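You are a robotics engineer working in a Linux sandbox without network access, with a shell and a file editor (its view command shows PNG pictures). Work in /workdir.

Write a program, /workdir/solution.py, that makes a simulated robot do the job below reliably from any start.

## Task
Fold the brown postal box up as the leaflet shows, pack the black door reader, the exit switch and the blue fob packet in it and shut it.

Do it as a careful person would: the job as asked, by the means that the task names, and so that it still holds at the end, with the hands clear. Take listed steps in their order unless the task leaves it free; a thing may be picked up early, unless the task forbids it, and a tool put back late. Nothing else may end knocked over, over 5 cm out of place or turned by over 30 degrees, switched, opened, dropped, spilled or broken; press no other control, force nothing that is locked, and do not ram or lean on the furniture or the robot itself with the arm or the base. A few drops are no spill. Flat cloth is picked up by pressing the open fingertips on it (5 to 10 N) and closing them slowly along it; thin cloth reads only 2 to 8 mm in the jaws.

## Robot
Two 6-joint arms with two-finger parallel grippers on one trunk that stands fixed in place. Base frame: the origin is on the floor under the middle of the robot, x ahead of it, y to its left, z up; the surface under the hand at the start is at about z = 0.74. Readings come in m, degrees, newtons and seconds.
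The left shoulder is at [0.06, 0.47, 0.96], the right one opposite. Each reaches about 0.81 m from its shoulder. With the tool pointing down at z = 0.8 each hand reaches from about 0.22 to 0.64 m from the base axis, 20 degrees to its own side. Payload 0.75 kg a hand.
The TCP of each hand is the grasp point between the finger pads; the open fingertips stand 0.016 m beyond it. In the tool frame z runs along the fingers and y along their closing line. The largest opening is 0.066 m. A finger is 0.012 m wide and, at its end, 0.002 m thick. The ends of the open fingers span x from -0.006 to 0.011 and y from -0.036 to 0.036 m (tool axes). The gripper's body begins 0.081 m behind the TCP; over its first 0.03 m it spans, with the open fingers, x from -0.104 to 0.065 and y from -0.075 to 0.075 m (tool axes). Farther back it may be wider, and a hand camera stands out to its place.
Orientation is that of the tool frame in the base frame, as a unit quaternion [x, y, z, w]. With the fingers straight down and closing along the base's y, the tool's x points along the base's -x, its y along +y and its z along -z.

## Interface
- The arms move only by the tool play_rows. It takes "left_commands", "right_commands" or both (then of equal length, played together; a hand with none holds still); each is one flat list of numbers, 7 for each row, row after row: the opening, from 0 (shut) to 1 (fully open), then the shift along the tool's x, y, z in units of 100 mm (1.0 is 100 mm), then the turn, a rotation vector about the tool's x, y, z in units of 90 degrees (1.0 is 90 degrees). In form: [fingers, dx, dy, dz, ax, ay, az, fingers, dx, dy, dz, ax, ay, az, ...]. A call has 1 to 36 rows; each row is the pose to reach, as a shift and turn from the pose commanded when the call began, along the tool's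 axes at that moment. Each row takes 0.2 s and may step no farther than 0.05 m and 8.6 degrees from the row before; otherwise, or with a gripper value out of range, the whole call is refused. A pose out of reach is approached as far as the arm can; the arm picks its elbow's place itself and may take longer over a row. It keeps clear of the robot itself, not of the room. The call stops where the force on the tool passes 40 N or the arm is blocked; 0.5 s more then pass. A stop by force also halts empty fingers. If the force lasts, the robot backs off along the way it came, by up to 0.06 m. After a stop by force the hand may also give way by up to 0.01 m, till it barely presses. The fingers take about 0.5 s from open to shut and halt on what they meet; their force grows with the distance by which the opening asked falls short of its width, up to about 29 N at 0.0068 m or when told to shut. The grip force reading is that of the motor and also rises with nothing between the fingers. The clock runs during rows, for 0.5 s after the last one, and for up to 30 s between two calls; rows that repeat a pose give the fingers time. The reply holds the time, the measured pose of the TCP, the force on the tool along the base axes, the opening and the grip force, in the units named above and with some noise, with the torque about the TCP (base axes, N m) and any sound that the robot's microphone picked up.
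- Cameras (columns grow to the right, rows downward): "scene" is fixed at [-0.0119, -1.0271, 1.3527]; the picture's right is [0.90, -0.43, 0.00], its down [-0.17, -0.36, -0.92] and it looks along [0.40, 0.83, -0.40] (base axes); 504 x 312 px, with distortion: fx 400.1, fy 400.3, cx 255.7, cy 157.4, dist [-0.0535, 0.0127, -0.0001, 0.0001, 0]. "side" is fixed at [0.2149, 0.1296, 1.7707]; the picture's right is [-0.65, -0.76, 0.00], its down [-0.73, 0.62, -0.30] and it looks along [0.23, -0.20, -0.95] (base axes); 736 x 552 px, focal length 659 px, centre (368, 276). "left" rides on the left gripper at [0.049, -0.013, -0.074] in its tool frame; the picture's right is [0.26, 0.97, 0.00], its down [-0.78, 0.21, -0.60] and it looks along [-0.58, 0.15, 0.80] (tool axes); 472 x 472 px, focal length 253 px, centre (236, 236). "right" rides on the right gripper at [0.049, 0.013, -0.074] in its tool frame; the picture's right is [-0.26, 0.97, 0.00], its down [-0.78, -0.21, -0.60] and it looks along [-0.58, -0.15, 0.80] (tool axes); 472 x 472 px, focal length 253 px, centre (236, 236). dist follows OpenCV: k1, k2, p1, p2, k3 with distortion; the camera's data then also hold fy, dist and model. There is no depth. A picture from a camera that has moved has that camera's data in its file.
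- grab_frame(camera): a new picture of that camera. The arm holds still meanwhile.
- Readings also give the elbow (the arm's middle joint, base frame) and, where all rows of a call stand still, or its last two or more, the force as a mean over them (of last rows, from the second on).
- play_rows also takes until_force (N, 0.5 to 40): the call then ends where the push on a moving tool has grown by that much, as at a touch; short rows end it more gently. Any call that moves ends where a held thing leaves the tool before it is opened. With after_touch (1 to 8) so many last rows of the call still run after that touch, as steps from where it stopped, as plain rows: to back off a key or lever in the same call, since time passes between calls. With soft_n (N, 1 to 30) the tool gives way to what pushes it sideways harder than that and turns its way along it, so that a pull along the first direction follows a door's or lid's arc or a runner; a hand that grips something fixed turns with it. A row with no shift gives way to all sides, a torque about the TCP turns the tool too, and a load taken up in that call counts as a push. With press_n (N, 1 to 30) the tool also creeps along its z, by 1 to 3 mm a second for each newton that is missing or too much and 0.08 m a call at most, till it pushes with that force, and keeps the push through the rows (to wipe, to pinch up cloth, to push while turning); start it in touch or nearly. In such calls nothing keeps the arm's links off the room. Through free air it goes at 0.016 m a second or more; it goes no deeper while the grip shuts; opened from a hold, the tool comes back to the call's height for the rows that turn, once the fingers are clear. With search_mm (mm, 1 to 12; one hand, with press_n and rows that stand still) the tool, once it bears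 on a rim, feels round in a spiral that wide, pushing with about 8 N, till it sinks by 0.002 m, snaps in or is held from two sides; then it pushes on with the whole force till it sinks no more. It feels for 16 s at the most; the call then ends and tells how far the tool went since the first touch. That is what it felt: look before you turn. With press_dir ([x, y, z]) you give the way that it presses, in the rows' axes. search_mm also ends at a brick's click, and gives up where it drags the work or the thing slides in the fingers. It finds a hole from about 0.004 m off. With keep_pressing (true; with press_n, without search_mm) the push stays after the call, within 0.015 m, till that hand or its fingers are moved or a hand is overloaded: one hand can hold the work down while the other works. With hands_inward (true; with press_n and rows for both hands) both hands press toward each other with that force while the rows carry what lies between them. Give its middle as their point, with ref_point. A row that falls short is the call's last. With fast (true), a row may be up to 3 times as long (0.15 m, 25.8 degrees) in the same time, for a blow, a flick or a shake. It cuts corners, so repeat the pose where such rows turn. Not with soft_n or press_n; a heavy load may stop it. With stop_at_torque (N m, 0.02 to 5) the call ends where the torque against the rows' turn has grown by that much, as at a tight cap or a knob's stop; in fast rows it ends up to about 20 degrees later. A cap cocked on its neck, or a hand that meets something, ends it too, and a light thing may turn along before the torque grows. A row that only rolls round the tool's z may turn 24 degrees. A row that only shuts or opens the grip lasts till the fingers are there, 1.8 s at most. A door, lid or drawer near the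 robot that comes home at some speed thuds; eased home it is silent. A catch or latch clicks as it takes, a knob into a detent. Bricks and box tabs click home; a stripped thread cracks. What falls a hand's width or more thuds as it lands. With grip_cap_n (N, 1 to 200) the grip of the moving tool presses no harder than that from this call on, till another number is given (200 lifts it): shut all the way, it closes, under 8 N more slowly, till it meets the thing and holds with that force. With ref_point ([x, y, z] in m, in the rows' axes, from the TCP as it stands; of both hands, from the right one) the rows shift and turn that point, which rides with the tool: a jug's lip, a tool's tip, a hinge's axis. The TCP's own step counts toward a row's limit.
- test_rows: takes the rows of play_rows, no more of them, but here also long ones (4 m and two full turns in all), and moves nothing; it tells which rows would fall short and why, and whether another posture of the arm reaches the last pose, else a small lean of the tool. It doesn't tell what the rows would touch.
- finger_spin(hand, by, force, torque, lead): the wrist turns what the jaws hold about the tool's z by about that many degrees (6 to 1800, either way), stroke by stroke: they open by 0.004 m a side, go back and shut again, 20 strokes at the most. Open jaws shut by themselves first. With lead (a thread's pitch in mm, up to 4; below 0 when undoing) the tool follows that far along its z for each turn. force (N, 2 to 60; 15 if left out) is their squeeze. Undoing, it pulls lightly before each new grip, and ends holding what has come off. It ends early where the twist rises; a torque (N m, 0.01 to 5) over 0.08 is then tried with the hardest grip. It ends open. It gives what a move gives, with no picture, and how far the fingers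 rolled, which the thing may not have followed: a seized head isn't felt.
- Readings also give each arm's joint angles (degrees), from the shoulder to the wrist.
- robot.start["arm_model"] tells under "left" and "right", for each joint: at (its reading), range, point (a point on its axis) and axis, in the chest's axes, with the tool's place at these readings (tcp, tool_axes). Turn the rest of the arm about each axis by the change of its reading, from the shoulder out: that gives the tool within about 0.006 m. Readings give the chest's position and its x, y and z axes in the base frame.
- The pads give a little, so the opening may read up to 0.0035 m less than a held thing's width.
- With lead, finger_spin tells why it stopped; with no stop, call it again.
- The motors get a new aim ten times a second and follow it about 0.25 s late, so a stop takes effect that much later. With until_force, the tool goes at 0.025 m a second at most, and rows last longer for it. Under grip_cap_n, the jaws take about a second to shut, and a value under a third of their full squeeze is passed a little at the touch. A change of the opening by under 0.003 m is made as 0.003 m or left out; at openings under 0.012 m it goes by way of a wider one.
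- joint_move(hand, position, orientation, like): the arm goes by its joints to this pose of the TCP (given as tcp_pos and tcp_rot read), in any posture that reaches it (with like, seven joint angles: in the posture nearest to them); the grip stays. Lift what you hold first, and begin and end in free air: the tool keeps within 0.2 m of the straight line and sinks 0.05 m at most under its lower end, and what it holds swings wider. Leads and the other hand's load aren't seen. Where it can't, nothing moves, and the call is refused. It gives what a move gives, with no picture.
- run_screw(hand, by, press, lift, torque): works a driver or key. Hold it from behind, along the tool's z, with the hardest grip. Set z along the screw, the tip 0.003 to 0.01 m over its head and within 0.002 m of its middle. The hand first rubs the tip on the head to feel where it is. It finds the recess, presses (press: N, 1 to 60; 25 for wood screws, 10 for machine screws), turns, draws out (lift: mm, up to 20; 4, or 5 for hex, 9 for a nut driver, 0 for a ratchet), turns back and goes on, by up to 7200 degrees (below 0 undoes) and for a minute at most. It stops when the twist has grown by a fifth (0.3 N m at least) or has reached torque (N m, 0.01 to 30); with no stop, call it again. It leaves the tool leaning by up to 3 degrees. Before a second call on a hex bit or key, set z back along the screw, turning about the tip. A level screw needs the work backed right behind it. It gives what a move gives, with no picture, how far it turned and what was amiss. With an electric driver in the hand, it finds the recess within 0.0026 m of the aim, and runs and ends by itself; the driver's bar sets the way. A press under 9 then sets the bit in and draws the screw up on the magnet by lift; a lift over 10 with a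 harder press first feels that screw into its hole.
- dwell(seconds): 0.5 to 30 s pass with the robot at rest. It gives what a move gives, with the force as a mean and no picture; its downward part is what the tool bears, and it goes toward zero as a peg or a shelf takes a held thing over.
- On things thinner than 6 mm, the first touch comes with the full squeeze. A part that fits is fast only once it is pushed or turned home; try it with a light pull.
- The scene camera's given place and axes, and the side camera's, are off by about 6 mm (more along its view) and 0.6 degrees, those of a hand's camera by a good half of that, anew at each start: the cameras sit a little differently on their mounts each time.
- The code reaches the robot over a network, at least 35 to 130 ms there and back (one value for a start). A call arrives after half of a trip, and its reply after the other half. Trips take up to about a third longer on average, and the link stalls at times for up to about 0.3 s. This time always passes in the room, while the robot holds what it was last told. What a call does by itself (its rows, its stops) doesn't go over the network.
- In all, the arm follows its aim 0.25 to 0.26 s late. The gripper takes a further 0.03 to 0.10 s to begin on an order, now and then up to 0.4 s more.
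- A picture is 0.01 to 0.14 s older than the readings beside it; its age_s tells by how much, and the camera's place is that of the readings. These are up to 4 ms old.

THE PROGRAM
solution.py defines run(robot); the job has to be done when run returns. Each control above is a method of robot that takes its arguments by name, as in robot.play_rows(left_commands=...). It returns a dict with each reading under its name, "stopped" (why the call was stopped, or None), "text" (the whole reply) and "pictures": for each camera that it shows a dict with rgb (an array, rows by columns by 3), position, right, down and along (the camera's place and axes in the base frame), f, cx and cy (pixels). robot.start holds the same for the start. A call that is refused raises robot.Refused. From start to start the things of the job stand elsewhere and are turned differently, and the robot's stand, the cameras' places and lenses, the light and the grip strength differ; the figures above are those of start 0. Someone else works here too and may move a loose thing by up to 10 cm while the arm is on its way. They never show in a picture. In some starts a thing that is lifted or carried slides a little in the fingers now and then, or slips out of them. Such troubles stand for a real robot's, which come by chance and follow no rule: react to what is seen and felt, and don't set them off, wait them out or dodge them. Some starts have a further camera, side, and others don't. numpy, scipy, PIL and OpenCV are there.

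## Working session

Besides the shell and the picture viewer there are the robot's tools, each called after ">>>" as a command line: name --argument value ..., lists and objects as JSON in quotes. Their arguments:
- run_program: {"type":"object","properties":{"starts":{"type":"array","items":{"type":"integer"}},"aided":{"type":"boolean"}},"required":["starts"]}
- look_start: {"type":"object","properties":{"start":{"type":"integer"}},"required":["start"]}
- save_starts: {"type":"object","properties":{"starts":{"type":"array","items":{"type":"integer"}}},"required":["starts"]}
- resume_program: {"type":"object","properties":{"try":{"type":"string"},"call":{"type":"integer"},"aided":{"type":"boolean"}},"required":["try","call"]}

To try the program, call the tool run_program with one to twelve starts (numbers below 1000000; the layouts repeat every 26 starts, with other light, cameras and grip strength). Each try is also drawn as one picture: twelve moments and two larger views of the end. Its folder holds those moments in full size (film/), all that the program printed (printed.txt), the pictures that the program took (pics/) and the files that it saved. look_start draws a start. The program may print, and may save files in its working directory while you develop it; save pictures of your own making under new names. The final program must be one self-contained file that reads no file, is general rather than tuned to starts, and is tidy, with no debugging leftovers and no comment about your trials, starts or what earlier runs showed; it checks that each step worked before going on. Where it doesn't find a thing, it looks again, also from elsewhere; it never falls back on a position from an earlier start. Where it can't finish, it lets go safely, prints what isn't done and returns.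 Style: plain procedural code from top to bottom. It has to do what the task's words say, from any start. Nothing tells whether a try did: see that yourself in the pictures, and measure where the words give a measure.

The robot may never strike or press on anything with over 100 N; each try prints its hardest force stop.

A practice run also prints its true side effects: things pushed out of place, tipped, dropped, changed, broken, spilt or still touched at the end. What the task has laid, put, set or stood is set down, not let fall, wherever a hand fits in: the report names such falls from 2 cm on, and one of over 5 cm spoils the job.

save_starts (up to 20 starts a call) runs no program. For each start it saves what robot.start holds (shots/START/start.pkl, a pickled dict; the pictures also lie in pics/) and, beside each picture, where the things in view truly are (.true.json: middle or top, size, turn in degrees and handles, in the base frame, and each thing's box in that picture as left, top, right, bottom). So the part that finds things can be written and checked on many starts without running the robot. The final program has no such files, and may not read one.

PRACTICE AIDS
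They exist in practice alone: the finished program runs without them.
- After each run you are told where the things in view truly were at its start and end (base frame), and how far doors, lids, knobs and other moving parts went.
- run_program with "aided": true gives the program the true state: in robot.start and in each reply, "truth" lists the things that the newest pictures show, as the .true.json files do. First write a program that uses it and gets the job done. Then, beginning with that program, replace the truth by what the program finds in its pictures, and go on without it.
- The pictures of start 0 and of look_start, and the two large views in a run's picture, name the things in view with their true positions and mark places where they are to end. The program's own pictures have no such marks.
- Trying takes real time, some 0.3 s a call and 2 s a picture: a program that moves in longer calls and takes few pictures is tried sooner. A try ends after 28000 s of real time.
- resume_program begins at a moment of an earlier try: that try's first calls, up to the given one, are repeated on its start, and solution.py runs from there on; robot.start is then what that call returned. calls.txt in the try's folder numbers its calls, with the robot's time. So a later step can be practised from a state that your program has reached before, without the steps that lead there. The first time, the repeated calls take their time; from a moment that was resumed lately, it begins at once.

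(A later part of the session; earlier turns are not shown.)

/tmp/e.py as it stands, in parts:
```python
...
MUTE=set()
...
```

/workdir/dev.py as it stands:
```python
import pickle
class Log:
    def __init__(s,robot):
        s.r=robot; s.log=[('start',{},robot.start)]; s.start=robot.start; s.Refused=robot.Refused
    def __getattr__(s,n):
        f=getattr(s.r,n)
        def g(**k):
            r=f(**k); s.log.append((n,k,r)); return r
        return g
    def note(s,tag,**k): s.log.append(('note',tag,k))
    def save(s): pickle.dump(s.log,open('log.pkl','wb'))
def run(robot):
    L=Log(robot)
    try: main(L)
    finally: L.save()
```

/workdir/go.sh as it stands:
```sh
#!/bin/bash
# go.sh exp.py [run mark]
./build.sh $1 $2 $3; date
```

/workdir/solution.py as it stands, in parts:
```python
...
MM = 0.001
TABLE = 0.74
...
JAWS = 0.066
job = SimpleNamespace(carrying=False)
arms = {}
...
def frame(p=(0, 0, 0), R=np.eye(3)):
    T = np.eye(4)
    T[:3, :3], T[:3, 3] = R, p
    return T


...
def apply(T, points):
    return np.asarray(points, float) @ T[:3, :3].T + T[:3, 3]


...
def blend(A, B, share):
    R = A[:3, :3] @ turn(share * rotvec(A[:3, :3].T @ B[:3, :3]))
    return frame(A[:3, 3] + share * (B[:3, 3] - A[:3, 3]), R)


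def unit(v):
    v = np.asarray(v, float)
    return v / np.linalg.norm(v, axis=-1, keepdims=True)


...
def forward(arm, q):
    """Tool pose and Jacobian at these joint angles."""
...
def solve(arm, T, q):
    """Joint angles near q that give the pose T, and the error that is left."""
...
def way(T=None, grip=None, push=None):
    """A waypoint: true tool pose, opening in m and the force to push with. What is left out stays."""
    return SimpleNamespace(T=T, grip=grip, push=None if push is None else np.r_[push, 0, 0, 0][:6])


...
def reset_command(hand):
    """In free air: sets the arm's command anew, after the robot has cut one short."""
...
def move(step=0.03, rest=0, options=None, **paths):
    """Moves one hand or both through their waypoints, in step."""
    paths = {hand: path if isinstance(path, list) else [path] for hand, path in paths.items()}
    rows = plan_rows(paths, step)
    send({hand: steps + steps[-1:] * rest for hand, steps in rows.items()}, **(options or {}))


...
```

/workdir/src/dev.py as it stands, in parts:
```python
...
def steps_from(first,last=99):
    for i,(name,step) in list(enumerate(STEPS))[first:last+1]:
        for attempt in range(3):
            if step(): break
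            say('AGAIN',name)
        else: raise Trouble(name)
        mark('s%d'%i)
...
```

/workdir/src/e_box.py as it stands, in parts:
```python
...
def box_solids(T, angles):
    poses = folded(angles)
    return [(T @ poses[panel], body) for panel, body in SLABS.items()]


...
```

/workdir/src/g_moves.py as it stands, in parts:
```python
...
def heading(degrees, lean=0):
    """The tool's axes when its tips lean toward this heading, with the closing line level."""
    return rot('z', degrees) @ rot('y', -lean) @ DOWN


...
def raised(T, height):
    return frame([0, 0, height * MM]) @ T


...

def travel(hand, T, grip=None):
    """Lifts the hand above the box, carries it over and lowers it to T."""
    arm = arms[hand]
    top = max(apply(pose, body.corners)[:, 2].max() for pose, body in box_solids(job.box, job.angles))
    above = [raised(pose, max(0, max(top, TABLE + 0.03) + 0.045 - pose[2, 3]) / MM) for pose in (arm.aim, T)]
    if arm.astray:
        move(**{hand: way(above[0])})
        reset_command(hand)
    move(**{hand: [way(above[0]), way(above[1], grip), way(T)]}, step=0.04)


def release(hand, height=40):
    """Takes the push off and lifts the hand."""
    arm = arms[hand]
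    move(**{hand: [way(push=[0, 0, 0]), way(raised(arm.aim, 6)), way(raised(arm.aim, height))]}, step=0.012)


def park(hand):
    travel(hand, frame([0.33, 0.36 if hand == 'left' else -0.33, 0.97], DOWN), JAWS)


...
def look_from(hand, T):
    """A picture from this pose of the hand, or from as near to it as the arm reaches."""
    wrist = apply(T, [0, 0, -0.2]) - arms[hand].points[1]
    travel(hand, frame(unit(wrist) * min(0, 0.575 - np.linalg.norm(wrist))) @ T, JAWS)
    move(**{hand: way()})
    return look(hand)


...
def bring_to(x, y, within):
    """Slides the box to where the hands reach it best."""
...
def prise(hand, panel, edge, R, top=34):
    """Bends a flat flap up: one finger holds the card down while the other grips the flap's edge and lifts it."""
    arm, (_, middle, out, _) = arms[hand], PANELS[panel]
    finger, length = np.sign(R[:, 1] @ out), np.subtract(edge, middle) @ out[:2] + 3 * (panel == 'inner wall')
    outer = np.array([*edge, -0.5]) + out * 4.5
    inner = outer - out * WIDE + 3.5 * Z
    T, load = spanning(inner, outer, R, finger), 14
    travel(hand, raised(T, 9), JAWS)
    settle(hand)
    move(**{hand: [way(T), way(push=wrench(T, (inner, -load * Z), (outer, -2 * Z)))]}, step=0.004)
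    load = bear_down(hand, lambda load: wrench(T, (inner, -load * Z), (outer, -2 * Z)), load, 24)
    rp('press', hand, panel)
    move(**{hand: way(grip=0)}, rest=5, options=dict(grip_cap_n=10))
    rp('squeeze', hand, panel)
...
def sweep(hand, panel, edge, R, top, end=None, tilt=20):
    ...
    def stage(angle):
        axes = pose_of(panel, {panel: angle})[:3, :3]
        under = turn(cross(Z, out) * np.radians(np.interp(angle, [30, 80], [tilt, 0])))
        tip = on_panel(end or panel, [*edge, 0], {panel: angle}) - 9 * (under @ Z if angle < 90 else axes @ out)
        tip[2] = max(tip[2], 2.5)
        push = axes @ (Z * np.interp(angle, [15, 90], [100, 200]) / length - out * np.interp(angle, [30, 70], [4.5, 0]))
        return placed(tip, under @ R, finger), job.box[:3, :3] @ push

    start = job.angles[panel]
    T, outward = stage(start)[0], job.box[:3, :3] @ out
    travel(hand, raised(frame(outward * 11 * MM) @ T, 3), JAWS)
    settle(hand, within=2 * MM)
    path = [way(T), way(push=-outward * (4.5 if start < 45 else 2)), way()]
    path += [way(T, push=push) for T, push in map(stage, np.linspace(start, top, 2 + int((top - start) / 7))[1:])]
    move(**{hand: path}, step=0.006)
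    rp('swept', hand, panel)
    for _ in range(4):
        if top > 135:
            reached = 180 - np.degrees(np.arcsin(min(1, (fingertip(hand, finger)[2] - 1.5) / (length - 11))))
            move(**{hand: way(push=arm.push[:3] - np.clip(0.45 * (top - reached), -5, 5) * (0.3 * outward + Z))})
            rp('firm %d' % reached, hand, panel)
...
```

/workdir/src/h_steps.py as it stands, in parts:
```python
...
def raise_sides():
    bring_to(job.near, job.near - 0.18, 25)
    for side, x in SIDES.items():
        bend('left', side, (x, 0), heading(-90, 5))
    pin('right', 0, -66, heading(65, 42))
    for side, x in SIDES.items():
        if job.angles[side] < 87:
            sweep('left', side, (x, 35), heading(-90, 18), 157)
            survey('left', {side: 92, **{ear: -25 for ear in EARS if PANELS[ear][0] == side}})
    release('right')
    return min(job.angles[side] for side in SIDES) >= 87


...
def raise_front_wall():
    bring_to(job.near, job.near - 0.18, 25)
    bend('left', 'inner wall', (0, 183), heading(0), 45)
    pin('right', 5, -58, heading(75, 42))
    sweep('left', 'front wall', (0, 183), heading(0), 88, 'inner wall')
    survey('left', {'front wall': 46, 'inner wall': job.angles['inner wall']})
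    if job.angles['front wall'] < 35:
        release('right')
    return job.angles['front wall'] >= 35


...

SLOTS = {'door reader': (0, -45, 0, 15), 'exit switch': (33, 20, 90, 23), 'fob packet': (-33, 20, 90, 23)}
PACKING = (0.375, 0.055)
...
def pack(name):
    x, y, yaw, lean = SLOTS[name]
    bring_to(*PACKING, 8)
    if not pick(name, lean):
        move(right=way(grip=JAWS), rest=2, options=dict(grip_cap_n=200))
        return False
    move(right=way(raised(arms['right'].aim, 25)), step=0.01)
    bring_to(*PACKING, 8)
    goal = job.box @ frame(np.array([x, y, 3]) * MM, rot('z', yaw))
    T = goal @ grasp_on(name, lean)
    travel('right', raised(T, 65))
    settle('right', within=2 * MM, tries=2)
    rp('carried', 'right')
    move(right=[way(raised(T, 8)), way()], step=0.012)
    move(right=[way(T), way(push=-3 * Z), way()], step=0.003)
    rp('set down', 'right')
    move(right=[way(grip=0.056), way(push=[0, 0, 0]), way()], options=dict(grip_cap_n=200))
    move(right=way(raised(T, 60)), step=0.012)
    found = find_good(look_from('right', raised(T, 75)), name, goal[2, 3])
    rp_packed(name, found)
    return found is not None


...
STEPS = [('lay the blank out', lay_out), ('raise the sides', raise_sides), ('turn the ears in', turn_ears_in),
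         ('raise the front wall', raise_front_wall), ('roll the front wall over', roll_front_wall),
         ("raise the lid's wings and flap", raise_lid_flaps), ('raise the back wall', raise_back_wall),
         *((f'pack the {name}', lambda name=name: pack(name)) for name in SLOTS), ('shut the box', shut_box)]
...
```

```bash
cd /workdir; sed -n '/^def sweep/,/^def fold_ear/p' runs/042_start0/solution.py | head -24; python3 - <<'E'
s=open('src/g_moves.py').read()
a=s.index('def travel('); b=s.index('def release(')
s=s[:a]+'''def within_reach(arm, T):
    wrist = apply(T, [0, 0, -0.2]) - arm.points[1]
    return frame(unit(wrist) * min(0, 0.578 - np.linalg.norm(wrist))) @ T


def travel(hand, T, grip=None):
    """Lifts the hand above the box, carries it over with the wrist unwound and lowers it to T."""
    arm = arms[hand]
    top = max(apply(pose, body.corners)[:, 2].max() for pose, body in box_solids(job.box, job.angles))
    level = max(top, TABLE + 0.03) + 0.05
    first, last = (within_reach(arm, raised(pose, max(0, level - pose[2, 3]) / MM)) for pose in (arm.aim, T))
    if arm.astray:
        move(**{hand: way(first)})
        reset_command(hand)
    start = end = solve(arm, first, arm.aim_q + arm.offsets)[0]
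    for share in np.linspace(0.1, 1, 10):
        end = solve(arm, blend(first, last, share), end)[0]
    if np.cos(end[3]) < -0.3:
        end = end * [1, 1, 1, 1, -1, 1] + [0, 0, 0, np.pi, 0, np.pi]
    end = (end + np.pi) % (2 * np.pi) - np.pi
    path = [frame(blend(first, last, share)[:3, 3], forward(arm, start + share * (end - start))[0][:3, :3])
            for share in np.linspace(0, 1, 2 + int(np.abs(end - start).max()))]
    move(**{hand: [way(first)] + [way(pose, grip) for pose in path[1:]] + [way(T)]}, step=0.04)


'''+s[b:]
s=s.replace('''    wrist = apply(T, [0, 0, -0.2]) - arms[hand].points[1]
    travel(hand, frame(unit(wrist) * min(0, 0.575 - np.linalg.norm(wrist))) @ T, JAWS)
''','''    travel(hand, within_reach(arms[hand], T), JAWS)
''')
open('src/g_moves.py','w').write(s)
s=open('src/h_steps.py').read()
s=s.replace('''    bring_to(*PACKING, 8)
    if not pick''','''    bring_to(*PACKING, 8)
    park('left')
    if not pick''').replace('''    bring_to(*PACKING, 8)
    goal =''','''    bring_to(*PACKING, 8)
    park('left')
    goal =''')
s=s.replace("heading(-90, 18), 157)","heading(-90, 18), 157, tilt=20 if x > 0 else 0)")
open('src/h_steps.py','w').write(s)
E
python3 dry.py 0 & python3 dry.py 24 > /tmp/o24; wait; cat /tmp/o24
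```

```text
def sweep(hand, panel, edge, R, top, end=None):
    """Folds a bent flap over with the pad of one finger and holds it there till the crease has set."""
    arm, out = arms[hand], CREASES[panel][2]
    finger, length = np.sign(R[:, 1] @ out), np.subtract(edge, CREASES[panel][1]) @ out[:2]

    def stage(angle):
        axes = folded(panel, {**job.angles, panel: angle})[:3, :3]
        tip = on_panel(end or panel, [*edge, 0], **{panel: angle}) - 9 * (Z if angle < 90 else axes @ out)
        tip[2] = max(tip[2], 2.5)
        push = axes @ (Z * np.interp(angle, [15, 90], [100, 200]) / length - out * np.interp(angle, [30, 70], [7, 0]))
        return placed(tip, R, finger), job.box[:3, :3] @ push

    start = job.angles[panel]
    T, outward = stage(start)[0], job.box[:3, :3] @ out
    travel(hand, raised(frame(outward * 9 * MM) @ T, 3), JAWS)
    settle(hand, within=2 * MM)
    path = [way(T), way(push=-outward * (7 if start < 45 else 2)), way()]
    path += [way(T, push=push) for T, push in map(stage, np.linspace(start, top, 2 + int((top - start) / 7))[1:])]
    move(**{hand: path}, step=0.006)
    rp('swept', hand, panel)
    for _ in range(4):
        if top > 135:
            reached = 180 - np.degrees(np.arcsin(min(1, (fingertip(hand, finger)[2] - 1.5) / (length - 11))))
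            arm.push = arm.push - np.clip(0.45 * (top - reached), -5, 5) * np.r_[0.3 * outward + Z, 0, 0, 0]
lay the blank out rows 376 | gap 111  | reach 0.578  | limit 13  | j5 19  {}
raise the sides rows 259 | gap 8 ('left', 'sweep', array([-23.,  32.,  37.])) | reach 0.575  | limit 4  | j5 20  {}
turn the ears in rows 452 | gap 7 ('left', 'fold_ear', array([ -76., -116.,   39.])) | reach 0.573  | limit 12  | j5 13  {}
raise the front wall rows 180 | gap 8 ('left', 'sweep', array([  8.,  41., 110.])) | reach 0.589 ('right', 'pin', array([  4., -63.,  21.])) | limit -0 (np.int64(1), 'right', 'pin', array([  4., -63.,  21.])) | j5 23  {}
roll the front wall over rows 187 | gap 44  | reach 0.589 ('right', 'roll_front_wall', array([  4., -63.,  21.])) | limit -0 (np.int64(1), 'right', 'roll_front_wall', array([  4., -63.,  21.])) | j5 32  {('roll_over', 'l', 'iw'): -2}
raise the lid's wings and flap rows 465 | gap 21 ('right', 'sweep', array([ -28., -237.,   34.])) | reach 0.578  | limit 7  | j5 16  {}
raise the back wall rows 175 | gap 28  | reach 0.583  | limit 21  | j5 29  {}
pack the door reader rows 181 | gap 200  | reach 0.578  | limit 15  | j5 39  {}
pack the exit switch rows 100 | gap 159  | reach 0.591 ('right', 'pack', array([33., 27., 90.])) | limit 4 (np.int64(1), 'right', 'pack', array([33., 27., 25.])) | j5 43  {('pack', 'r', 'fs'): 0}
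pack the fob packet rows 107 | gap 136  | reach 0.578  | limit 14  | j5 34  {('pack', 'r', 'ns'): 0}
shut the box rows 248 | gap 57  | reach 0.578  | limit 23  | j5 32  {}
lay the blank out rows 387 | gap 111  | reach 0.578  | limit 24  | j5 18  {}
raise the sides rows 259 | gap 8 ('left', 'sweep', array([-23.,  32.,  37.])) | reach 0.554  | limit 10  | j5 19  {}
turn the ears in rows 452 | gap 7 ('left', 'fold_ear', array([ -76., -116.,   39.])) | reach 0.571  | limit 13  | j5 10 ('right', 'pin', array([ -20., -266.,   22.])) {}
raise the front wall rows 181 | gap 8 ('left', 'sweep', array([  8.,  41., 110.])) | reach 0.568  | limit 6  | j5 21  {}
roll the front wall over rows 187 | gap 44  | reach 0.568  | limit 6  | j5 26  {('roll_over', 'l', 'iw'): -2}
raise the lid's wings and flap rows 463 | gap 21 ('right', 'sweep', array([ -28., -237.,   34.])) | reach 0.578  | limit 7  | j5 16  {}
raise the back wall rows 175 | gap 28  | reach 0.583  | limit 21  | j5 29  {}
pack the door reader rows 183 | gap 200  | reach 0.578  | limit 15  | j5 39  {}
pack the exit switch rows 105 | gap 159  | reach 0.591 ('right', 'pack', array([33., 27., 90.])) | limit 4 (np.int64(1), 'right', 'pack', array([33., 27., 25.])) | j5 36  {('pack', 'r', 'fs'): 0}
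pack the fob packet rows 113 | gap 136  | reach 0.578  | limit 14  | j5 30  {('pack', 'r', 'ns'): 0}
shut the box rows 248 | gap 57  | reach 0.578  | limit 23  | j5 32  {}
```

```bash
cd /workdir; python3 - <<'E'
s=open('src/g_moves.py').read()
s=s.replace("[30, 70], [4.5, 0]))","[30, 70], [shove, 0]))").replace("(4.5 if start < 45 else 2)","(shove if start < 45 else 2)")
s=s.replace("""    finger, length = np.sign(R[:, 1] @ out), np.subtract(edge, middle) @ out[:2]

    def stage(angle):""","""    finger, length, shove = np.sign(R[:, 1] @ out), np.subtract(edge, middle) @ out[:2], 7 - tilt / 8

    def stage(angle):""")
open('src/g_moves.py','w').write(s)
s=open('src/h_steps.py').read()
s=s.replace("heading(65, 42)","heading(65, 44)").replace("heading(75, 42)","heading(72, 46)").replace("(33, 20, 90","(31, 20, 90").replace("(-33, 20, 90","(-31, 20, 90").replace("way(grip=0.056)","way(grip=0.054)")
open('src/h_steps.py','w').write(s)
E
cat > all.py <<'E'
def main(robot):
    MUTE.update(['press','squeeze','lifted','forked','swept','firm','tuck'])
    steps_from(0)
E
./go.sh all.py
```

```text
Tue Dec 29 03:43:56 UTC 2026
```

>>> run_program --starts '[26,31,50,27]' --aided true

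```text
start 26: the program ran to its end; ended at 11 s after 10 calls; force stops 0; side effects: none; picture: runs/054_start26/film.png
truly, at the start (base frame, m): brown postal box middle [0.5, 0.2, 0.741], turned -180.0 degrees; black door reader middle [0.563, -0.262, 0.757], turned -89.0 degrees; brown postal box inside top [0.5, 0.198, 0.743], turned -180.0 degrees; exit switch middle [0.478, -0.264, 0.757], turned -89.0 degrees; blue fob packet middle [0.395, -0.266, 0.756], turned -89.0 degrees; order board middle [0.473, -0.264, 0.744], turned -89.0 degrees; brown postal box lid flap middle [0.5, -0.103, 0.741], turned to 0.0 degrees (shut 90.0, open 0.0); brown postal box right lid wing middle [0.395, -0.01, 0.741], turned to 0.0 degrees (shut 90.0, open 0.0); brown postal box right back ear middle [0.385, 0.094, 0.741], turned to 0.0 degrees (shut 90.0, open 0.0); brown postal box right side middle [0.384, 0.2, 0.741], turned to 0.0 degrees (shut 90.0, open 0.0); brown postal box lid middle [0.5, -0.007, 0.741], turned to 0.0 degrees (shut 90.0, open 0.0); brown postal box right front ear middle [0.384, 0.307, 0.741], turned to -0.0 degrees (shut 90.0, open 0.0); brown postal box back wall middle [0.5, 0.094, 0.741], turned to -0.0 degrees (shut 90.0, open 0.0); brown postal box left lid wing middle [0.605, -0.01, 0.741], turned to 0.0 degrees (shut 90.0, open 0.0); brown postal box front wall middle [0.5, 0.305, 0.741], turned to -0.0 degrees (shut 90.0, open 0.0); brown postal box wall top middle [0.5, 0.333, 0.741], turned to -0.0 degrees (shut 90.0, open 0.0)
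truly, at the end (base frame, m): brown postal box middle [0.5, 0.2, 0.741], turned -180.0 degrees; black door reader middle [0.563, -0.262, 0.757], turned -89.0 degrees; brown postal box inside top [0.5, 0.198, 0.743], turned -180.0 degrees; exit switch middle [0.478, -0.264, 0.757], turned -89.0 degrees; blue fob packet middle [0.395, -0.266, 0.756], turned -89.0 degrees; order board middle [0.473, -0.264, 0.744], turned -89.0 degrees; brown postal box right back ear middle [0.385, 0.094, 0.741], turned to 0.0 degrees (shut 90.0, open 0.0); brown postal box right side middle [0.384, 0.2, 0.741], turned to 0.0 degrees (shut 90.0, open 0.0); brown postal box right lid wing middle [0.395, -0.01, 0.741], turned to 0.0 degrees (shut 90.0, open 0.0); brown postal box back wall middle [0.5, 0.094, 0.741], turned to -0.0 degrees (shut 90.0, open 0.0); brown postal box lid middle [0.5, -0.007, 0.741], turned to 0.0 degrees (shut 90.0, open 0.0); brown postal box lid flap middle [0.5, -0.103, 0.741], turned to 0.0 degrees (shut 90.0, open 0.0); brown postal box right front ear middle [0.384, 0.307, 0.741], turned to -0.0 degrees (shut 90.0, open 0.0); brown postal box front wall middle [0.5, 0.305, 0.741], turned to -0.0 degrees (shut 90.0, open 0.0); brown postal box left back ear middle [0.615, 0.094, 0.741], turned to 0.0 degrees (shut 90.0, open 0.0); brown postal box wall top middle [0.5, 0.333, 0.741], turned to -0.0 degrees (shut 90.0, open 0.0)
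truly, parts that move: brown postal box lid flap turns from 90 (shut) to 0 (open) degrees: 0 at the start, 0 to 0 on the way, 0 at the end; brown postal box right lid wing turns from 90 (shut) to 0 (open) degrees: 0 at the start, 0 to 0 on the way, 0 at the end; brown postal box right back ear turns from 90 (shut) to 0 (open) degrees: 0 at the start, 0 to 0 on the way, 0 at the end; brown postal box right side turns from 90 (shut) to 0 (open) degrees: 0 at the start, 0 to 0 on the way, 0 at the end; brown postal box lid turns from 90 (shut) to 0 (open) degrees: 0 at the start, 0 to 0 on the way, 0 at the end; brown postal box right front ear turns from 90 (shut) to 0 (open) degrees: -0 at the start, -0 to -0 on the way, -0 at the end; brown postal box back wall turns from 90 (shut) to 0 (open) degrees: -0 at the start, -0 to -0 on the way, -0 at the end; brown postal box left lid wing turns from 90 (shut) to 0 (open) degrees: 0 at the start, 0 to 0 on the way, 0 at the end
EXC

start 31: the program ran to its end; ended at 1013 s after 479 calls; force stops 3, the hardest at 42 N; side effects: none; picture: runs/054_start31/film.png
truly, at the start (base frame, m): brown postal box middle [0.35, 0.15, 0.741], turned -180.0 degrees; black door reader middle [0.241, -0.305, 0.757], turned 81.0 degrees; brown postal box inside top [0.35, 0.148, 0.743], turned -180.0 degrees; exit switch middle [0.325, -0.318, 0.757], turned 81.0 degrees; blue fob packet middle [0.407, -0.33, 0.756], turned 81.0 degrees; brown postal box back wall middle [0.35, 0.044, 0.741], turned to -0.0 degrees (shut 90.0, open 0.0); brown postal box left back ear middle [0.465, 0.044, 0.741], turned to 0.0 degrees (shut 90.0, open 0.0); brown postal box lid middle [0.35, -0.057, 0.741], turned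 to 0.0 degrees (shut 90.0, open 0.0); brown postal box right back ear middle [0.235, 0.044, 0.741], turned to 0.0 degrees (shut 90.0, open 0.0); brown postal box left side middle [0.466, 0.15, 0.741], turned to 0.0 degrees (shut 90.0, open 0.0); brown postal box right side middle [0.234, 0.15, 0.741], turned to 0.0 degrees (shut 90.0, open 0.0); brown postal box left lid wing middle [0.455, -0.06, 0.741], turned to 0.0 degrees (shut 90.0, open 0.0); brown postal box right lid wing middle [0.245, -0.06, 0.741], turned to 0.0 degrees (shut 90.0, open 0.0); brown postal box lid flap middle [0.35, -0.153, 0.741], turned to 0.0 degrees (shut 90.0, open 0.0); order board middle [0.33, -0.318, 0.744], turned 81.0 degrees; brown postal box front wall middle [0.35, 0.255, 0.741], turned to -0.0 degrees (shut 90.0, open 0.0)
truly, at the end (base frame, m): brown postal box middle [0.375, 0.048, 0.741], turned -178.0 degrees; black door reader middle [0.241, -0.305, 0.757], turned 81.0 degrees; brown postal box inside top [0.375, 0.047, 0.743], turned -178.0 degrees; exit switch middle [0.325, -0.318, 0.757], turned 81.0 degrees; blue fob packet middle [0.407, -0.33, 0.756], turned 81.0 degrees; brown postal box wall top middle [0.37, 0.163, 0.78], turned to 50.7 degrees (shut 90.0, open 0.0); brown postal box inner wall middle [0.371, 0.14, 0.791], turned to 62.9 degrees (shut 90.0, open 0.0); brown postal box lid flap middle [0.387, -0.239, 0.765], turned to 74.5 degrees (shut 90.0, open 0.0); brown postal box right lid wing middle [0.297, -0.164, 0.763], turned to 91.0 degrees (shut 90.0, open 0.0); brown postal box front wall middle [0.371, 0.146, 0.759], turned to 46.3 degrees (shut 90.0, open 0.0); order board middle [0.33, -0.318, 0.744], turned 81.0 degrees; brown postal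 box right front ear middle [0.309, 0.124, 0.766], turned to 88.6 degrees (shut 90.0, open 0.0); brown postal box lid middle [0.383, -0.158, 0.744], turned to -0.5 degrees (shut 90.0, open 0.0); brown postal box left front ear middle [0.434, 0.129, 0.765], turned to 89.1 degrees (shut 90.0, open 0.0); brown postal box left lid wing middle [0.468, -0.157, 0.763], turned to 96.9 degrees (shut 90.0, open 0.0); brown postal box right back ear middle [0.313, -0.037, 0.766], turned to 80.5 degrees (shut 90.0, open 0.0)
truly, parts that move: brown postal box back wall turns from 90 (shut) to 0 (open) degrees: -0 at the start, -2.6 to 90.5 on the way, 1.7 at the end; brown postal box left back ear turns from 90 (shut) to 0 (open) degrees: 0 at the start, -73 to 151.3 on the way, 88.8 at the end; brown postal box lid turns from 90 (shut) to 0 (open) degrees: 0 at the start, -4.3 to 10.9 on the way, -0.5 at the end; brown postal box right back ear turns from 90 (shut) to 0 (open) degrees: 0 at the start, -69 to 155.3 on the way, 80.5 at the end; brown postal box left side turns from 90 (shut) to 0 (open) degrees: 0 at the start, 0 to 159.1 on the way, 90.3 at the end; brown postal box right side turns from 90 (shut) to 0 (open) degrees: 0 at the start, 0 to 157.8 on the way, 89.2 at the end; brown postal box left lid wing turns from 90 (shut) to 0 (open) degrees: 0 at the start, 0 to 167.5 on the way, 96.9 at the end; brown postal box right lid wing turns from 90 (shut) to 0 (open) degrees: 0 at the start, 0 to 160.9 on the way, 91 at the end
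EXC

start 50: the program ran to its end; ended at 338 s after 171 calls; force stops 0; side effects: kitbox lid is still touched; picture: runs/054_start50/film.png
truly, at the start (base frame, m): brown postal box middle [0.35, 0.05, 0.741], turned -180.0 degrees; black door reader middle [0.426, -0.418, 0.757], turned -88.0 degrees; brown postal box inside top [0.35, 0.048, 0.743], turned -180.0 degrees; exit switch middle [0.341, -0.422, 0.757], turned -88.0 degrees; blue fob packet middle [0.258, -0.425, 0.756], turned -88.0 degrees; order board middle [0.336, -0.422, 0.744], turned -88.0 degrees; brown postal box right back ear middle [0.235, -0.056, 0.741], turned to 0.0 degrees (shut 90.0, open 0.0); brown postal box right side middle [0.234, 0.05, 0.741], turned to 0.0 degrees (shut 90.0, open 0.0); brown postal box back wall middle [0.35, -0.056, 0.741], turned to -0.0 degrees (shut 90.0, open 0.0); brown postal box lid flap middle [0.35, -0.253, 0.741], turned to 0.0 degrees (shut 90.0, open 0.0); brown postal box right lid wing middle [0.245, -0.16, 0.741], turned to 0.0 degrees (shut 90.0, open 0.0); brown postal box lid middle [0.35, -0.157, 0.741], turned to 0.0 degrees (shut 90.0, open 0.0); brown postal box right front ear middle [0.234, 0.157, 0.741], turned to -0.0 degrees (shut 90.0, open 0.0); brown postal box front wall middle [0.35, 0.155, 0.741], turned to -0.0 degrees (shut 90.0, open 0.0); brown postal box left back ear middle [0.465, -0.056, 0.741], turned to 0.0 degrees (shut 90.0, open 0.0); brown postal box left side middle [0.466, 0.05, 0.741], turned to 0.0 degrees (shut 90.0, open 0.0)
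truly, at the end (base frame, m): brown postal box middle [0.407, 0.198, 0.742], turned -180.0 degrees; black door reader middle [0.426, -0.418, 0.757], turned -88.0 degrees; brown postal box inside top [0.407, 0.196, 0.744], turned -180.0 degrees; exit switch middle [0.341, -0.422, 0.757], turned -88.0 degrees; blue fob packet middle [0.258, -0.425, 0.756], turned -88.0 degrees; brown postal box lid flap middle [0.407, -0.104, 0.741], turned to 0.1 degrees (shut 90.0, open 0.0); brown postal box lid middle [0.407, -0.008, 0.741], turned to 0.6 degrees (shut 90.0, open 0.0); brown postal box right lid wing middle [0.302, -0.011, 0.742], turned to 0.1 degrees (shut 90.0, open 0.0); brown postal box left lid wing middle [0.513, -0.011, 0.742], turned to 0.1 degrees (shut 90.0, open 0.0); brown postal box back wall middle [0.407, 0.092, 0.742], turned to -0.5 degrees (shut 90.0, open 0.0); brown postal box left front ear middle [0.468, 0.276, 0.765], turned to 89.8 degrees (shut 90.0, open 0.0); brown postal box right back ear middle [0.296, 0.099, 0.763], turned to -38.2 degrees (shut 90.0, open 0.0); brown postal box front wall middle [0.407, 0.304, 0.742], turned to 0.0 degrees (shut 90.0, open 0.0); brown postal box wall top middle [0.407, 0.331, 0.743], turned to -0.0 degrees (shut 90.0, open 0.0); brown postal box inner wall middle [0.407, 0.358, 0.743], turned to -0.0 degrees (shut 90.0, open 0.0); brown postal box left back ear middle [0.516, 0.1, 0.767], turned to -41.2 degrees (shut 90.0, open 0.0)
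truly, parts that move: brown postal box right back ear turns from 90 (shut) to 0 (open) degrees: 0 at the start, -69.1 to 0.1 on the way, -38.2 at the end; brown postal box right side turns from 90 (shut) to 0 (open) degrees: 0 at the start, 0 to 157.8 on the way, 81.6 at the end; brown postal box back wall turns from 90 (shut) to 0 (open) degrees: -0 at the start, -0.5 to 0.1 on the way, -0.5 at the end; brown postal box lid flap turns from 90 (shut) to 0 (open) degrees: 0 at the start, 0 to 0.1 on the way, 0.1 at the end; brown postal box right lid wing turns from 90 (shut) to 0 (open) degrees: 0 at the start, 0 to 0.1 on the way, 0.1 at the end; brown postal box lid turns from 90 (shut) to 0 (open) degrees: 0 at the start, 0 to 0.6 on the way, 0.6 at the end; brown postal box right front ear turns from 90 (shut) to 0 (open) degrees: -0 at the start, -69.1 to -0 on the way, -41.9 at the end; brown postal box front wall turns from 90 (shut) to 0 (open) degrees: -0 at the start, -0.2 to -0 on the way, 0 at the end
EXC

start 27: the program ran to its end; ended at 535 s after 237 calls; force stops 0; side effects: kitbox is still touched; picture: runs/054_start27/film.png
truly, at the start (base frame, m): brown postal box middle [0.35, 0.15, 0.741], turned -180.0 degrees; black door reader middle [0.336, -0.398, 0.757], turned 177.0 degrees; brown postal box inside top [0.35, 0.148, 0.743], turned -180.0 degrees; exit switch middle [0.34, -0.313, 0.757], turned 177.0 degrees; blue fob packet middle [0.344, -0.23, 0.756], turned 177.0 degrees; brown postal box right back ear middle [0.235, 0.044, 0.741], turned to 0.0 degrees (shut 90.0, open 0.0); brown postal box back wall middle [0.35, 0.044, 0.741], turned to -0.0 degrees (shut 90.0, open 0.0); brown postal box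 right lid wing middle [0.245, -0.06, 0.741], turned to 0.0 degrees (shut 90.0, open 0.0); brown postal box lid middle [0.35, -0.057, 0.741], turned to 0.0 degrees (shut 90.0, open 0.0); order board middle [0.34, -0.308, 0.744], turned 177.0 degrees; brown postal box right side middle [0.234, 0.15, 0.741], turned to 0.0 degrees (shut 90.0, open 0.0); brown postal box left back ear middle [0.465, 0.044, 0.741], turned to 0.0 degrees (shut 90.0, open 0.0); brown postal box left lid wing middle [0.455, -0.06, 0.741], turned to 0.0 degrees (shut 90.0, open 0.0); brown postal box lid flap middle [0.35, -0.153, 0.741], turned to 0.0 degrees (shut 90.0, open 0.0); brown postal box left side middle [0.466, 0.15, 0.741], turned to 0.0 degrees (shut 90.0, open 0.0); brown postal box right front ear middle [0.234, 0.257, 0.741], turned to -0.0 degrees (shut 90.0, open 0.0)
truly, at the end (base frame, m): brown postal box middle [0.406, 0.195, 0.741], turned 177.0 degrees; black door reader middle [0.336, -0.398, 0.757], turned 177.0 degrees; brown postal box inside top [0.406, 0.193, 0.743], turned 177.0 degrees; exit switch middle [0.34, -0.313, 0.757], turned 177.0 degrees; blue fob packet middle [0.344, -0.23, 0.756], turned 177.0 degrees; brown postal box back wall middle [0.4, 0.089, 0.741], turned to 0.0 degrees (shut 90.0, open 0.0); brown postal box right back ear middle [0.338, 0.121, 0.765], turned to 91.7 degrees (shut 90.0, open 0.0); brown postal box left back ear middle [0.465, 0.114, 0.765], turned to 91.3 degrees (shut 90.0, open 0.0); brown postal box right side middle [0.315, 0.2, 0.766], turned to 91.9 degrees (shut 90.0, open 0.0); brown postal box left side middle [0.496, 0.19, 0.766], turned to 91.9 degrees (shut 90.0, open 0.0); brown postal box inner wall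 middle [0.411, 0.291, 0.801], turned to 67.4 degrees (shut 90.0, open 0.0); brown postal box right front ear middle [0.348, 0.277, 0.765], turned to 89.3 degrees (shut 90.0, open 0.0); brown postal box left front ear middle [0.471, 0.27, 0.765], turned to 89.5 degrees (shut 90.0, open 0.0); brown postal box lid middle [0.395, -0.011, 0.741], turned to -0.0 degrees (shut 90.0, open 0.0); brown postal box front wall middle [0.411, 0.291, 0.76], turned to 51.4 degrees (shut 90.0, open 0.0); brown postal box wall top middle [0.412, 0.307, 0.782], turned to 19.0 degrees (shut 90.0, open 0.0)
truly, parts that move: brown postal box right back ear turns from 90 (shut) to 0 (open) degrees: 0 at the start, -59 to 155.9 on the way, 91.7 at the end; brown postal box back wall turns from 90 (shut) to 0 (open) degrees: -0 at the start, -1.3 to 0.1 on the way, 0 at the end; brown postal box right lid wing turns from 90 (shut) to 0 (open) degrees: 0 at the start, 0 to 0 on the way, 0 at the end; brown postal box lid turns from 90 (shut) to 0 (open) degrees: 0 at the start, -0.1 to 1 on the way, -0 at the end; brown postal box right side turns from 90 (shut) to 0 (open) degrees: 0 at the start, 0 to 154.8 on the way, 91.9 at the end; brown postal box left back ear turns from 90 (shut) to 0 (open) degrees: 0 at the start, -72.4 to 155.3 on the way, 91.3 at the end; brown postal box left lid wing turns from 90 (shut) to 0 (open) degrees: 0 at the start, 0 to 0 on the way, 0 at the end; brown postal box lid flap turns from 90 (shut) to 0 (open) degrees: 0 at the start, 0 to 0.2 on the way, 0.1 at the end
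EXC
```

```bash
cd /workdir; for d in $(ls -d runs/* | tail -4); do echo "== $d"; cat $d/out.txt | cut -c1-190; done
```

```text
== runs/054_start26
[10] Traceback (most recent call last):
  File "solution.py", line 1320, in run
    main(L)
    ~~~~^^^
  File "solution.py", line 1327, in main
    steps_from(0)
    ~~~~~~~~~~^^^
  File "solution.py", line 1311, in steps_from
    if step(): break
       ~~~~^^
  File "solution.py", line 1020, in lay_out
    find_blank()
    ~~~~~~~~~~^^
  File "solution.py", line 993, in find_blank
    raise Trouble('the blank is not to be seen')
<run_path>.Trouble: the blank is not to be seen

== runs/054_start27
[18] cal 82/214/0.2 82/99/0.5 82/327/0.4 82/96/0.4 [343.4 146.8   0.4] off [-6.7 -3.1  0.4]
[26] see l [386 205   1] err [0.1 0.9 0. ] q 230 0.021  
[59] cal 82/277/0.2 82/100/0.5 82/175/0.5 82/123/0.6 82/103/0.7 82/321/0.6 82/92/0.6 82/196/0.6 82/205/0.6 82/128/0.7 [385.  206.4   0.4] off [-7.6 -0.4  0.1]
[59] MARK s0 t=100
[77] see l [377 206   1] err [0.  1.4 0. ] fs=12(15) q 270 0.023  
[92] see l [384 203   0] err [-0.4  1.2  0. ] ns=14(14) q 297 0.026  
[110]    held -11.7 35.9 14.5 | 54.2 34.8 14.7 | F 6 1 10 g 0.5 [158.9] -4 2 1  
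[114] see l [381 206   3] err [-0.1  0.9  0.1] fs=95(94) ffe=-39(-40) fbe=-25(-40) q 138 0.025  
[125]    held -51.2 36.8 16.7 | 14.7 38.6 16.5 | F -1 -2 11 g 0.5 [154.8] 8 -3 1  
[129] see l [389 201   0] err [ 0.3 -1.9  0.5] ns=92(92) nfe=-29(-31) nbe=-25(-31) q 161 0.028  
[130] MARK s1 t=234
[139]    held 79.1 34.7 22.1 | 74.4 36.4 22.1 | F -4 3 4 g 5.2 [156.0, 82.5] 0 2 2  
[144] see l [391 206  -1] err [-0.   0.7  0.2] ffe=88(91) nbe=-25(-31) q 217 0.028  
[151]    held -78.9 47.2 22.9 | -74.3 48.8 22.9 | F 2 -2 0 g 1.8 [151.7, 85.9] 0 0 2  
[155] see l [391 207  -1] err [-0.2  1.3  0.2] nfe=88(89) nbe=-25(-31) q 211 0.021  
[160]    held -76.0 -47.8 22.4 | -80.6 -46.2 22.4 | F 2 -2 0 g 2.1 [155.9, 83.5] 0 -1 2  
[164] see l [391 207  -1] err [0.1 1.5 0.1] nbe=88(92) q 201 0.019  
[171]    held 76.1 -37.8 22.5 | 80.7 -36.1 22.6 | F -1 1 3 g 0.6 [155.3, 83.2] 4 -2 1  
[175] see l [395 207  -2] err [-0.3  1.2  0.1] fbe=88(92) q 202 0.015  
[176] MARK s2 t=384
[191] see l [396 200  -2] err [ 0.2  1.2 -0. ] iw=10(21) q 203 0.024  
[202]    held -2.1 2.3 92.2 | -1.5 68.2 92.4 | F -2 2 1 g 0.4 [79.6] 0 -2 1 ('gap', 11) 
[206] see l [396 199  -2] err [0.2 1.  0.1] fw=44(44) iw=25(23) fs=95(85) q 111 0.024  
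[206] MARK s3 t=456
[209]    roll -5.4 75.5 76.0 | -4.7 132.3 43.0 | F -2 3 2 g 0.1 [86.4, 3.3, 25.0, 84.8, 89.8] 0 -1 1  
[210]    roll -5.4 56.5 44.9 | -5.4 80.7 30.9 | F -1 1 8 g 2.1 [90.7, 70.6, 45.2, 87.0, 94.6] 0 -1 1  
[211]    roll -3.0 45.1 7.1 | -2.9 81.4 7.1 | F -2 0 3 g 1.7 [90.4, 97.0, 47.2, 90.3, 92.2] 0 -1 1  
[212]    roll -3.0 71.9 4.5 | -3.0 80.3 4.5 | F 3 -4 -2 g 20.1 [90.0, 69.8, 110.2, 90.3, 89.6] 0 -1 1  
[217] see l [390 212  -2] err [-5.5 14.4 -0.1] fw=68(52) wt=85(50) iw=95(63) fs=85(90) q 86 0.059 DISAGREES 
[217] HELPED
[217] AGAIN roll the front wall over
[219]    roll -9.2 54.3 50.0 | -7.9 111.4 17.1 | F -2 0 2 g 0.1 [51.6, 50.5, 63.1, 90.3, 89.1] 0 0 1  
[220]    roll -10.5 61.3 44.7 | -10.1 96.9 24.6 | F -8 12 17 g 27.1 [54.9, -0.9, 121.5, 90.3, 92.7] 1 -2 1  
[221]    roll 0.9 54.5 12.7 | 1.3 94.5 13.2 | F -6 10 20 g 21.1 [65.8, 17.4, 101.5, 92.1, 139.2] 3 -5 1  
[222]    roll 1.0 55.8 12.2 | 1.4 95.3 12.4 | F 1 0 5 g 31.3 [64.2, 18.1, 101.6, 91.8, 136.8] 3 -5 1  
[227] see l [393 209  -3] err [-5.9 15.7  0. ] fw=67(51) wt=85(18) iw=95(68) fs=85(92) ffe=88(92) q 87 0.055 DISAGREES 
[227] HELPED
[227] AGAIN roll the front wall over
[229]    roll -7.2 59.3 59.9 | -6.4 114.3 27.8 | F -1 1 2 g 0.0 [63.2, 32.8, 73.2, 91.9, 92.3] 0 0 1  
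[230]    roll -9.6 60.3 40.4 | -9.6 82.8 27.7 | F -1 3 6 g 1.9 [86.2, 45.7, 88.8, 91.9, 92.3] 0 0 1  
[231]    roll -4.9 47.5 5.1 | -4.7 83.5 5.3 | F -2 1 2 g 0.8 [83.4, 44.6, 92.0, 91.9, 89.4] 0 0 1  
[232]    roll -5.7 53.2 3.4 | -5.4 84.3 3.4 | F 4 -7 -4 g 28.1 [85.9, 17.6, 121.1, 91.9, 89.5] -1 2 1  
[237] see l [398 207  -3] err [-0.5 12.3 -0.1] fw=63(51) wt=75(19) iw=95(67) q 83 0.031  
[237] HELPED
[237] AGAIN roll the front wall over
[237] Traceback (most recent call last):
  File "solution.py", line 1320, in run
    main(L)
    ~~~~^^^
  File "solution.py", line 1327, in main
    steps_from(0)
    ~~~~~~~~~~^^^
  File "solution.py", line 1313, in steps_from
    else: raise Trouble(name)
          ^^^^^^^^^^^^^^^^^^^
<run_path>.Trouble: roll the front wall over

== runs/054_start31
[18] cal 82/248/0.3 79/93/0.7 81/314/0.6 81/93/0.6 [344.4 147.4   0.8] off [-5.7 -2.5  0.8]
[26] see l [382 201   1] err [ 2.3 -0.8 -0. ] q 209 0.020  
[59] cal 82/262/0.3 82/96/0.7 82/173/0.6 76/125/0.6 82/95/0.6 81/317/0.6 82/93/0.6 82/188/0.6 76/217/0.7 82/128/0.8 [382.3 204.3   0.7] off [-4.3  0.4  0.6]
[59] MARK s0 t=97
[75] see l [375 203   0] err [0.3 0.3 0.1] fs=13(15) q 235 0.020  
[93] see l [382 202   1] err [-0.6  0.3 -0. ] ns=18(15) q 259 0.023  
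[110]    held -8.5 33.1 14.1 | 57.4 32.1 14.2 | F 7 0 10 g 1.4 [159.1] -1 2 1 ('gap', 14) 
[114] see l [380 204   2] err [-0.4  0.4  0. ] fs=94(94) ffe=-41(-40) fbe=-40(-40) q 161 0.027  
[126]    held -53.9 35.4 15.6 | 11.9 36.8 15.4 | F -3 -1 9 g 0.8 [157.8] 3 -1 1 ('gap', 14) 
[130] see l [384 201   1] err [ 0.5 -2.8  0.3] ns=112(154) nfe=-1(-59) nbe=-25(-61) q 142 0.027  
[131] MARK s1 t=226
[139]    held 78.6 39.2 21.1 | 72.9 41.2 21.1 | F -5 4 4 g 6.3 [152.0, 82.7] 1 3 2  
[144] see l [387 205   0] err [ 1.3 -0.4 -0.1] ffe=88(90) nfe=-59(-38) nbe=-61(-38) q 176 0.025  
[151]    held -80.5 50.3 21.7 | -76.8 51.6 21.7 | F 1 -1 -1 g 0.1 [-41.3, 81.4] -2 1 2  
[155] see l [385 205   1] err [-0.5 -0.2  0.2] nfe=88(-41) q 218 0.020  
[161]    held -84.7 -31.3 2.6 | -87.3 -30.1 2.6 | F 6 -8 11 g 0.0 [-30.5, 76.3] -9 6 2  
[162] STOP stopped in row 11 (left hand): the force on the tool passed its limit at 42 N (the readings are from after the
[167] see l [377 207   2] err [ 1.6 -2.4 -0.1] nfe=-41(-19) nbe=88(-30) q 215 0.021  
[172] STOP stopped in row 15 (right hand): the force on the tool passed its limit at 40 N (the readings are from after th
[172] JUMP box [380. 209. 742.] [398. 237. 748.] 167.0 1
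[174]    held 84.6 -103.6 10.2 | 78.6 -101.2 10.1 | F -2 2 0 g 5.7 [-10.0, 88.7] 18 29 8  
[175] STOP stopped in row 4 (right hand): the force on the tool passed its limit at 40 N (the readings are from after the
[175] JUMP box [399. 236. 748.] [422. 245. 742.] 160.0 0
[180] see l [396 222  -4] err [-21.4 -23.5  15.8] fbe=88(-2) ns=154(82) q 10 0.155 DISAGREES 
[180] HELPED
[181] AGAIN turn the ears in
[191]    held -86.2 44.7 19.4 | -80.7 46.6 19.3 | F 2 -3 -2 g 5.2 [151.4, 85.2] -6 0 2  
[196] see l [412 248 -17] err [ 0.8 -0.9 -0.2] nfe=88(88) q 212 0.022  
[202]    held -78.8 -48.4 23.1 | -83.2 -46.9 23.2 | F 0 -2 -3 g 2.7 [155.2, 84.0] -1 1 2  
[206] see l [412 247 -17] err [ 0.9 -1.8 -0.2] nbe=88(92) q 192 0.019  
[213]    held 72.6 -39.8 20.8 | 76.7 -38.4 20.8 | F -3 0 4 g 23.8 [151.3, 84.4] 3 2 2  
[217] see l [415 248 -18] err [ 1.2 -1.5 -0.2] fbe=88 q 187 0.019  
[218] MARK s2 t=487
[226] see l [401 208  -9] err [ 0.6 -2.  -0.1] q 131 0.021  
[234] see l [397 209  -8] err [ 1.1 -1.3 -0.1] q 140 0.020  
[251] see l [398 201  -8] err [ 1.  -1.7 -0.3] iw=18(21) q 182 0.027  
[261]    held -0.5 5.1 92.2 | -0.4 71.0 92.6 | F -2 3 2 g 0.7 [78.9] -1 1 1 ('gap', 13) 
[265] see l [398 201  -8] err [ 0.8 -1.6 -0.1] fw=45(44) iw=21(22) q 139 0.035  
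[265] MARK s3 t=586
[269]    roll -9.0 78.2 76.1 | -8.2 135.1 43.6 | F 2 2 -1 g 0.0 [87.7, 4.0, 23.4, 88.3, 89.4] -1 1 1  
[270]    roll -8.8 59.5 43.7 | -8.8 83.5 29.9 | F -2 2 7 g 2.0 [90.6, 76.4, 41.3, 88.4, 91.6] -1 1 1  
[271]    roll -4.8 48.4 7.6 | -4.5 84.0 7.5 | F -2 1 3 g 2.2 [90.4, 97.3, 48.0, 90.0, 89.9] -1 1 1  
[272]    roll -4.8 75.1 6.7 | -4.8 83.4 6.7 | F 3 -2 -2 g 21.8 [90.0, 70.3, 109.8, 90.0, 89.6] -1 1 1  
[277] see l [397 203  -8] err [-0.1  0.2 -0.1] fw=90(90) wt=85(70) iw=95(108) ns=84(90) q 116 0.046 DISAGREES 
[277] HELPED
[283]    seat -5.3 76.5 49.7 | -5.3 76.5 49.7 | F 1 0 27 g 19.5 [50.4, 54.8, 67.7] 0 0 1  
[287] see l [400 225  -8] err [ 2.7 22.6 -0.1] fw=90(50) wt=90(51) iw=89(63) ns=84(90) q 94 0.046 DISAGREES 
[287] HELPED
[287] MARK s4 t=638
[295] see l [395 174  -3] err [-0.2  0.4 -0.2] q 192 0.033  
[303] see l [389 170  -2] err [-0.3 -0.2 -0.1] q 199 0.032  
[321] see r [387 170  -4] err [ 1.2 -1.1 -0.1] fw=8(16) q 241 0.021  
[335] see r [388 173  -3] err [ 1.3 -1.1 -0.1] nw=1(0) q 320 0.025  
[351] see r [393 176  -3] err [ 1.4 -1.4 -0.2] nw=5(16) q 311 0.021  
[369] see r [394 186  -3] err [ 1.2 -0.  -0.2] lf=7(16) q 310 0.021  
[369] MARK bent t=791
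[387]    held 57.2 -235.8 17.7 | -8.7 -236.0 17.9 | F 0 -1 1 g 0.8 [153.3] -1 -1 2  
[391] see r [393 185  -3] err [-0.1 -1.2  0.1] fw=97(97) q 129 0.019  
[403]    held 6.5 -230.9 11.9 | -56.7 -249.6 12.5 | F -3 -2 2 g 1.1 [160.4] -1 1 2  
[407] see r [392 185  -2] err [ 0.1 -1.1 -0. ] nw=98(96) q 108 0.018  
[414]    held 25.5 -263.8 23.4 | 25.0 -200.0 40.0 | F -1 -4 0 g 1.5 [128.8] -1 1 2 ('gap', 12) 
[418] see r [393 187  -2] err [ 0.3  0.7 -0.1] lf=74(76) q 98 0.021  
[419] MARK s5 t=882
[428]    lid up -84.2 -154.3 98.4 | -86.7 -154.3 98.4 | F -5 -8 -1 g 11.3 [None, 9.0, 91.4, None] 0 -1 1  
[434] see r [394 186  -2] err [ 1.6 -0.  -0.3] fw=51(46) bw=14(15) q 142 0.018  
[437]    upright 2.4 -56.4 181.5 | 2.9 -9.9 228.2 | F -4 -6 0 g 0.1 [90.5, 10.7, None, 96.9, 75.4] -1 0 1  
[443] see r [395 184  -3] err [ 1.6 -1.6 -0.8] fw=51(46) bw=42(42) q 102 0.028  
[445] MARK s6 t=946
[453] see l [371  98   4] err [  1.5 -49.   -0.5] bw=42(20) nw=97(91) q 64 0.040  
[453] HELPED
[461] see l [370  72   3] err [-2.5  4.1 -0.2] fw=51(46) bw=20(2) nbe=88(80) nw=97(91) q 146 0.055 DISAGREES 
[461] HELPED
[469] see l [369  53   3] err [-3.1  4.  -0.5] fw=51(46) nw=96(91) q 197 0.029  
[473] good door reader None err False False q 0.55 0
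[476] good door reader None err False False q 0.55 0
[479] good door reader None err False False q 0.55 0
[479] un
    main(L)
    ~~~~^^^
  File "solution.py", line 1327, in main
    steps_from(0)
    ~~~~~~~~~~^^^
  File "solution.py", line 1311, in steps_from
    if step(): break
       ~~~~^^
  File "solution.py", line 1209, in <lambda>
    *((f'pack the {name}', lambda name=name: pack(name)) for name in SLOTS), ('shut the box', shut_box)]
                                             ~~~~^^^^^^
  File "solution.py", line 1174, in pack
    if not pick(name, lean):
           ~~~~^^^^^^^^^^^^
  File "solution.py", line 1147, in pick
    found = seek(name)
  File "solution.py", line 1131, in seek
    raise Trouble(f'the {name} is not to be seen')
<run_path>.Trouble: the door reader is not to be seen

== runs/054_start50
[18] cal 82/273/0.1 81/93/0.5 82/334/0.4 80/93/0.6 [340.8  48.2  -0.9] off [-9.2 -1.7 -0.9]
[26] see l [390 196   0] err [-1.8 -0.2 -0.1] q 223 0.028  
[59] cal 82/251/0.2 82/95/0.5 82/162/0.4 81/127/0.5 82/95/0.5 82/327/0.5 82/93/0.6 81/186/0.6 82/233/0.6 77/157/0.6 [392.4 196.2   0. ] off [-5.9 -2.7 -0.5]
[59] MARK s0 t=101
[77] see l [383 194   0] err [-0.2 -0.1 -0.1] fs=16(15) q 283 0.025  
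[87] JUMP box [374. 201. 742.] [399. 195. 741.] 180.0 0
[91] see l [394 193  -1] err [-0.5 -0.2  0. ] ns=-1(0) q 301 0.029  
[107] see l [398 192   0] err [-0.2 -0.1 -0. ] ns=10(15) q 254 0.024  
[125]    held -11.0 33.0 14.4 | 55.0 32.1 14.6 | F 5 1 12 g 0.2 [159.6] -4 4 1 ('gap', 12) 
[129] see l [394 195   1] err [-0.3 -0.7 -0.2] fs=95(95) ffe=-41(-41) fbe=-22(-41) ns=10(15) q 104 0.024  
[141]    held -52.6 35.8 15.5 | 13.4 36.8 15.0 | F -1 -1 10 g 0.1 [157.8] 5 0 1 ('gap', 13) 
[145] see l [400 195   0] err [ 0.2 -0.4  0.1] ns=112(154) nfe=-2(-59) nbe=-25(-62) q 162 0.036  
[146] MARK s1 t=259
[155]    held 78.8 37.2 22.1 | 73.3 39.2 22.0 | F -3 3 2 g 4.1 [152.1, 83.2] 0 1 2  
[160] see l [402 195  -1] err [ 0.7 -0.7 -0.1] ffe=88(90) nfe=-59(-38) nbe=-62(-38) q 171 0.026  
[167]    held -81.3 48.8 21.9 | -76.3 50.5 21.9 | F 1 0 -1 g 0.1 [-41.9, 81.6] -1 1 2  
[171] see l [401 195   0] err [-0.6 -0.9  0.2] nfe=88 q 217 0.019  
[171] 6, in turn_ears_in
    fold_ear(ear)
    ~~~~~~~~^^^^^
  File "solution.py", line 868, in fold_ear
    travel('left', first @ frame([0, 0, -0.03]), 0.03)
    ~~~~~~^^^^^^^^^^^^^^^^^^^^^^^^^^^^^^^^^^^^^^^^^^^^
  File "solution.py", line 686, in travel
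    move(**{hand: [way(first)] + [way(pose, grip) for pose in path[1:]] + [way(T)]}, step=0.04)
    ~~~~^^^^^^^^^^^^^^^^^^^^^^^^^^^^^^^^^^^^^^^^^^^^^^^^^^^^^^^^^^^^^^^^^^^^^^^^^^^^^^^^^^^^^^^
  File "solution.py", line 247, in move
    rows = plan_rows(paths, step)
  File "solution.py", line 173, in plan_rows
    raise Trouble(f'the {hand} hand cannot reach {arm.aim[:3, 3].round(3)}')
<run_path>.Trouble: the left hand cannot reach [0.4 0.1 0.8]
```

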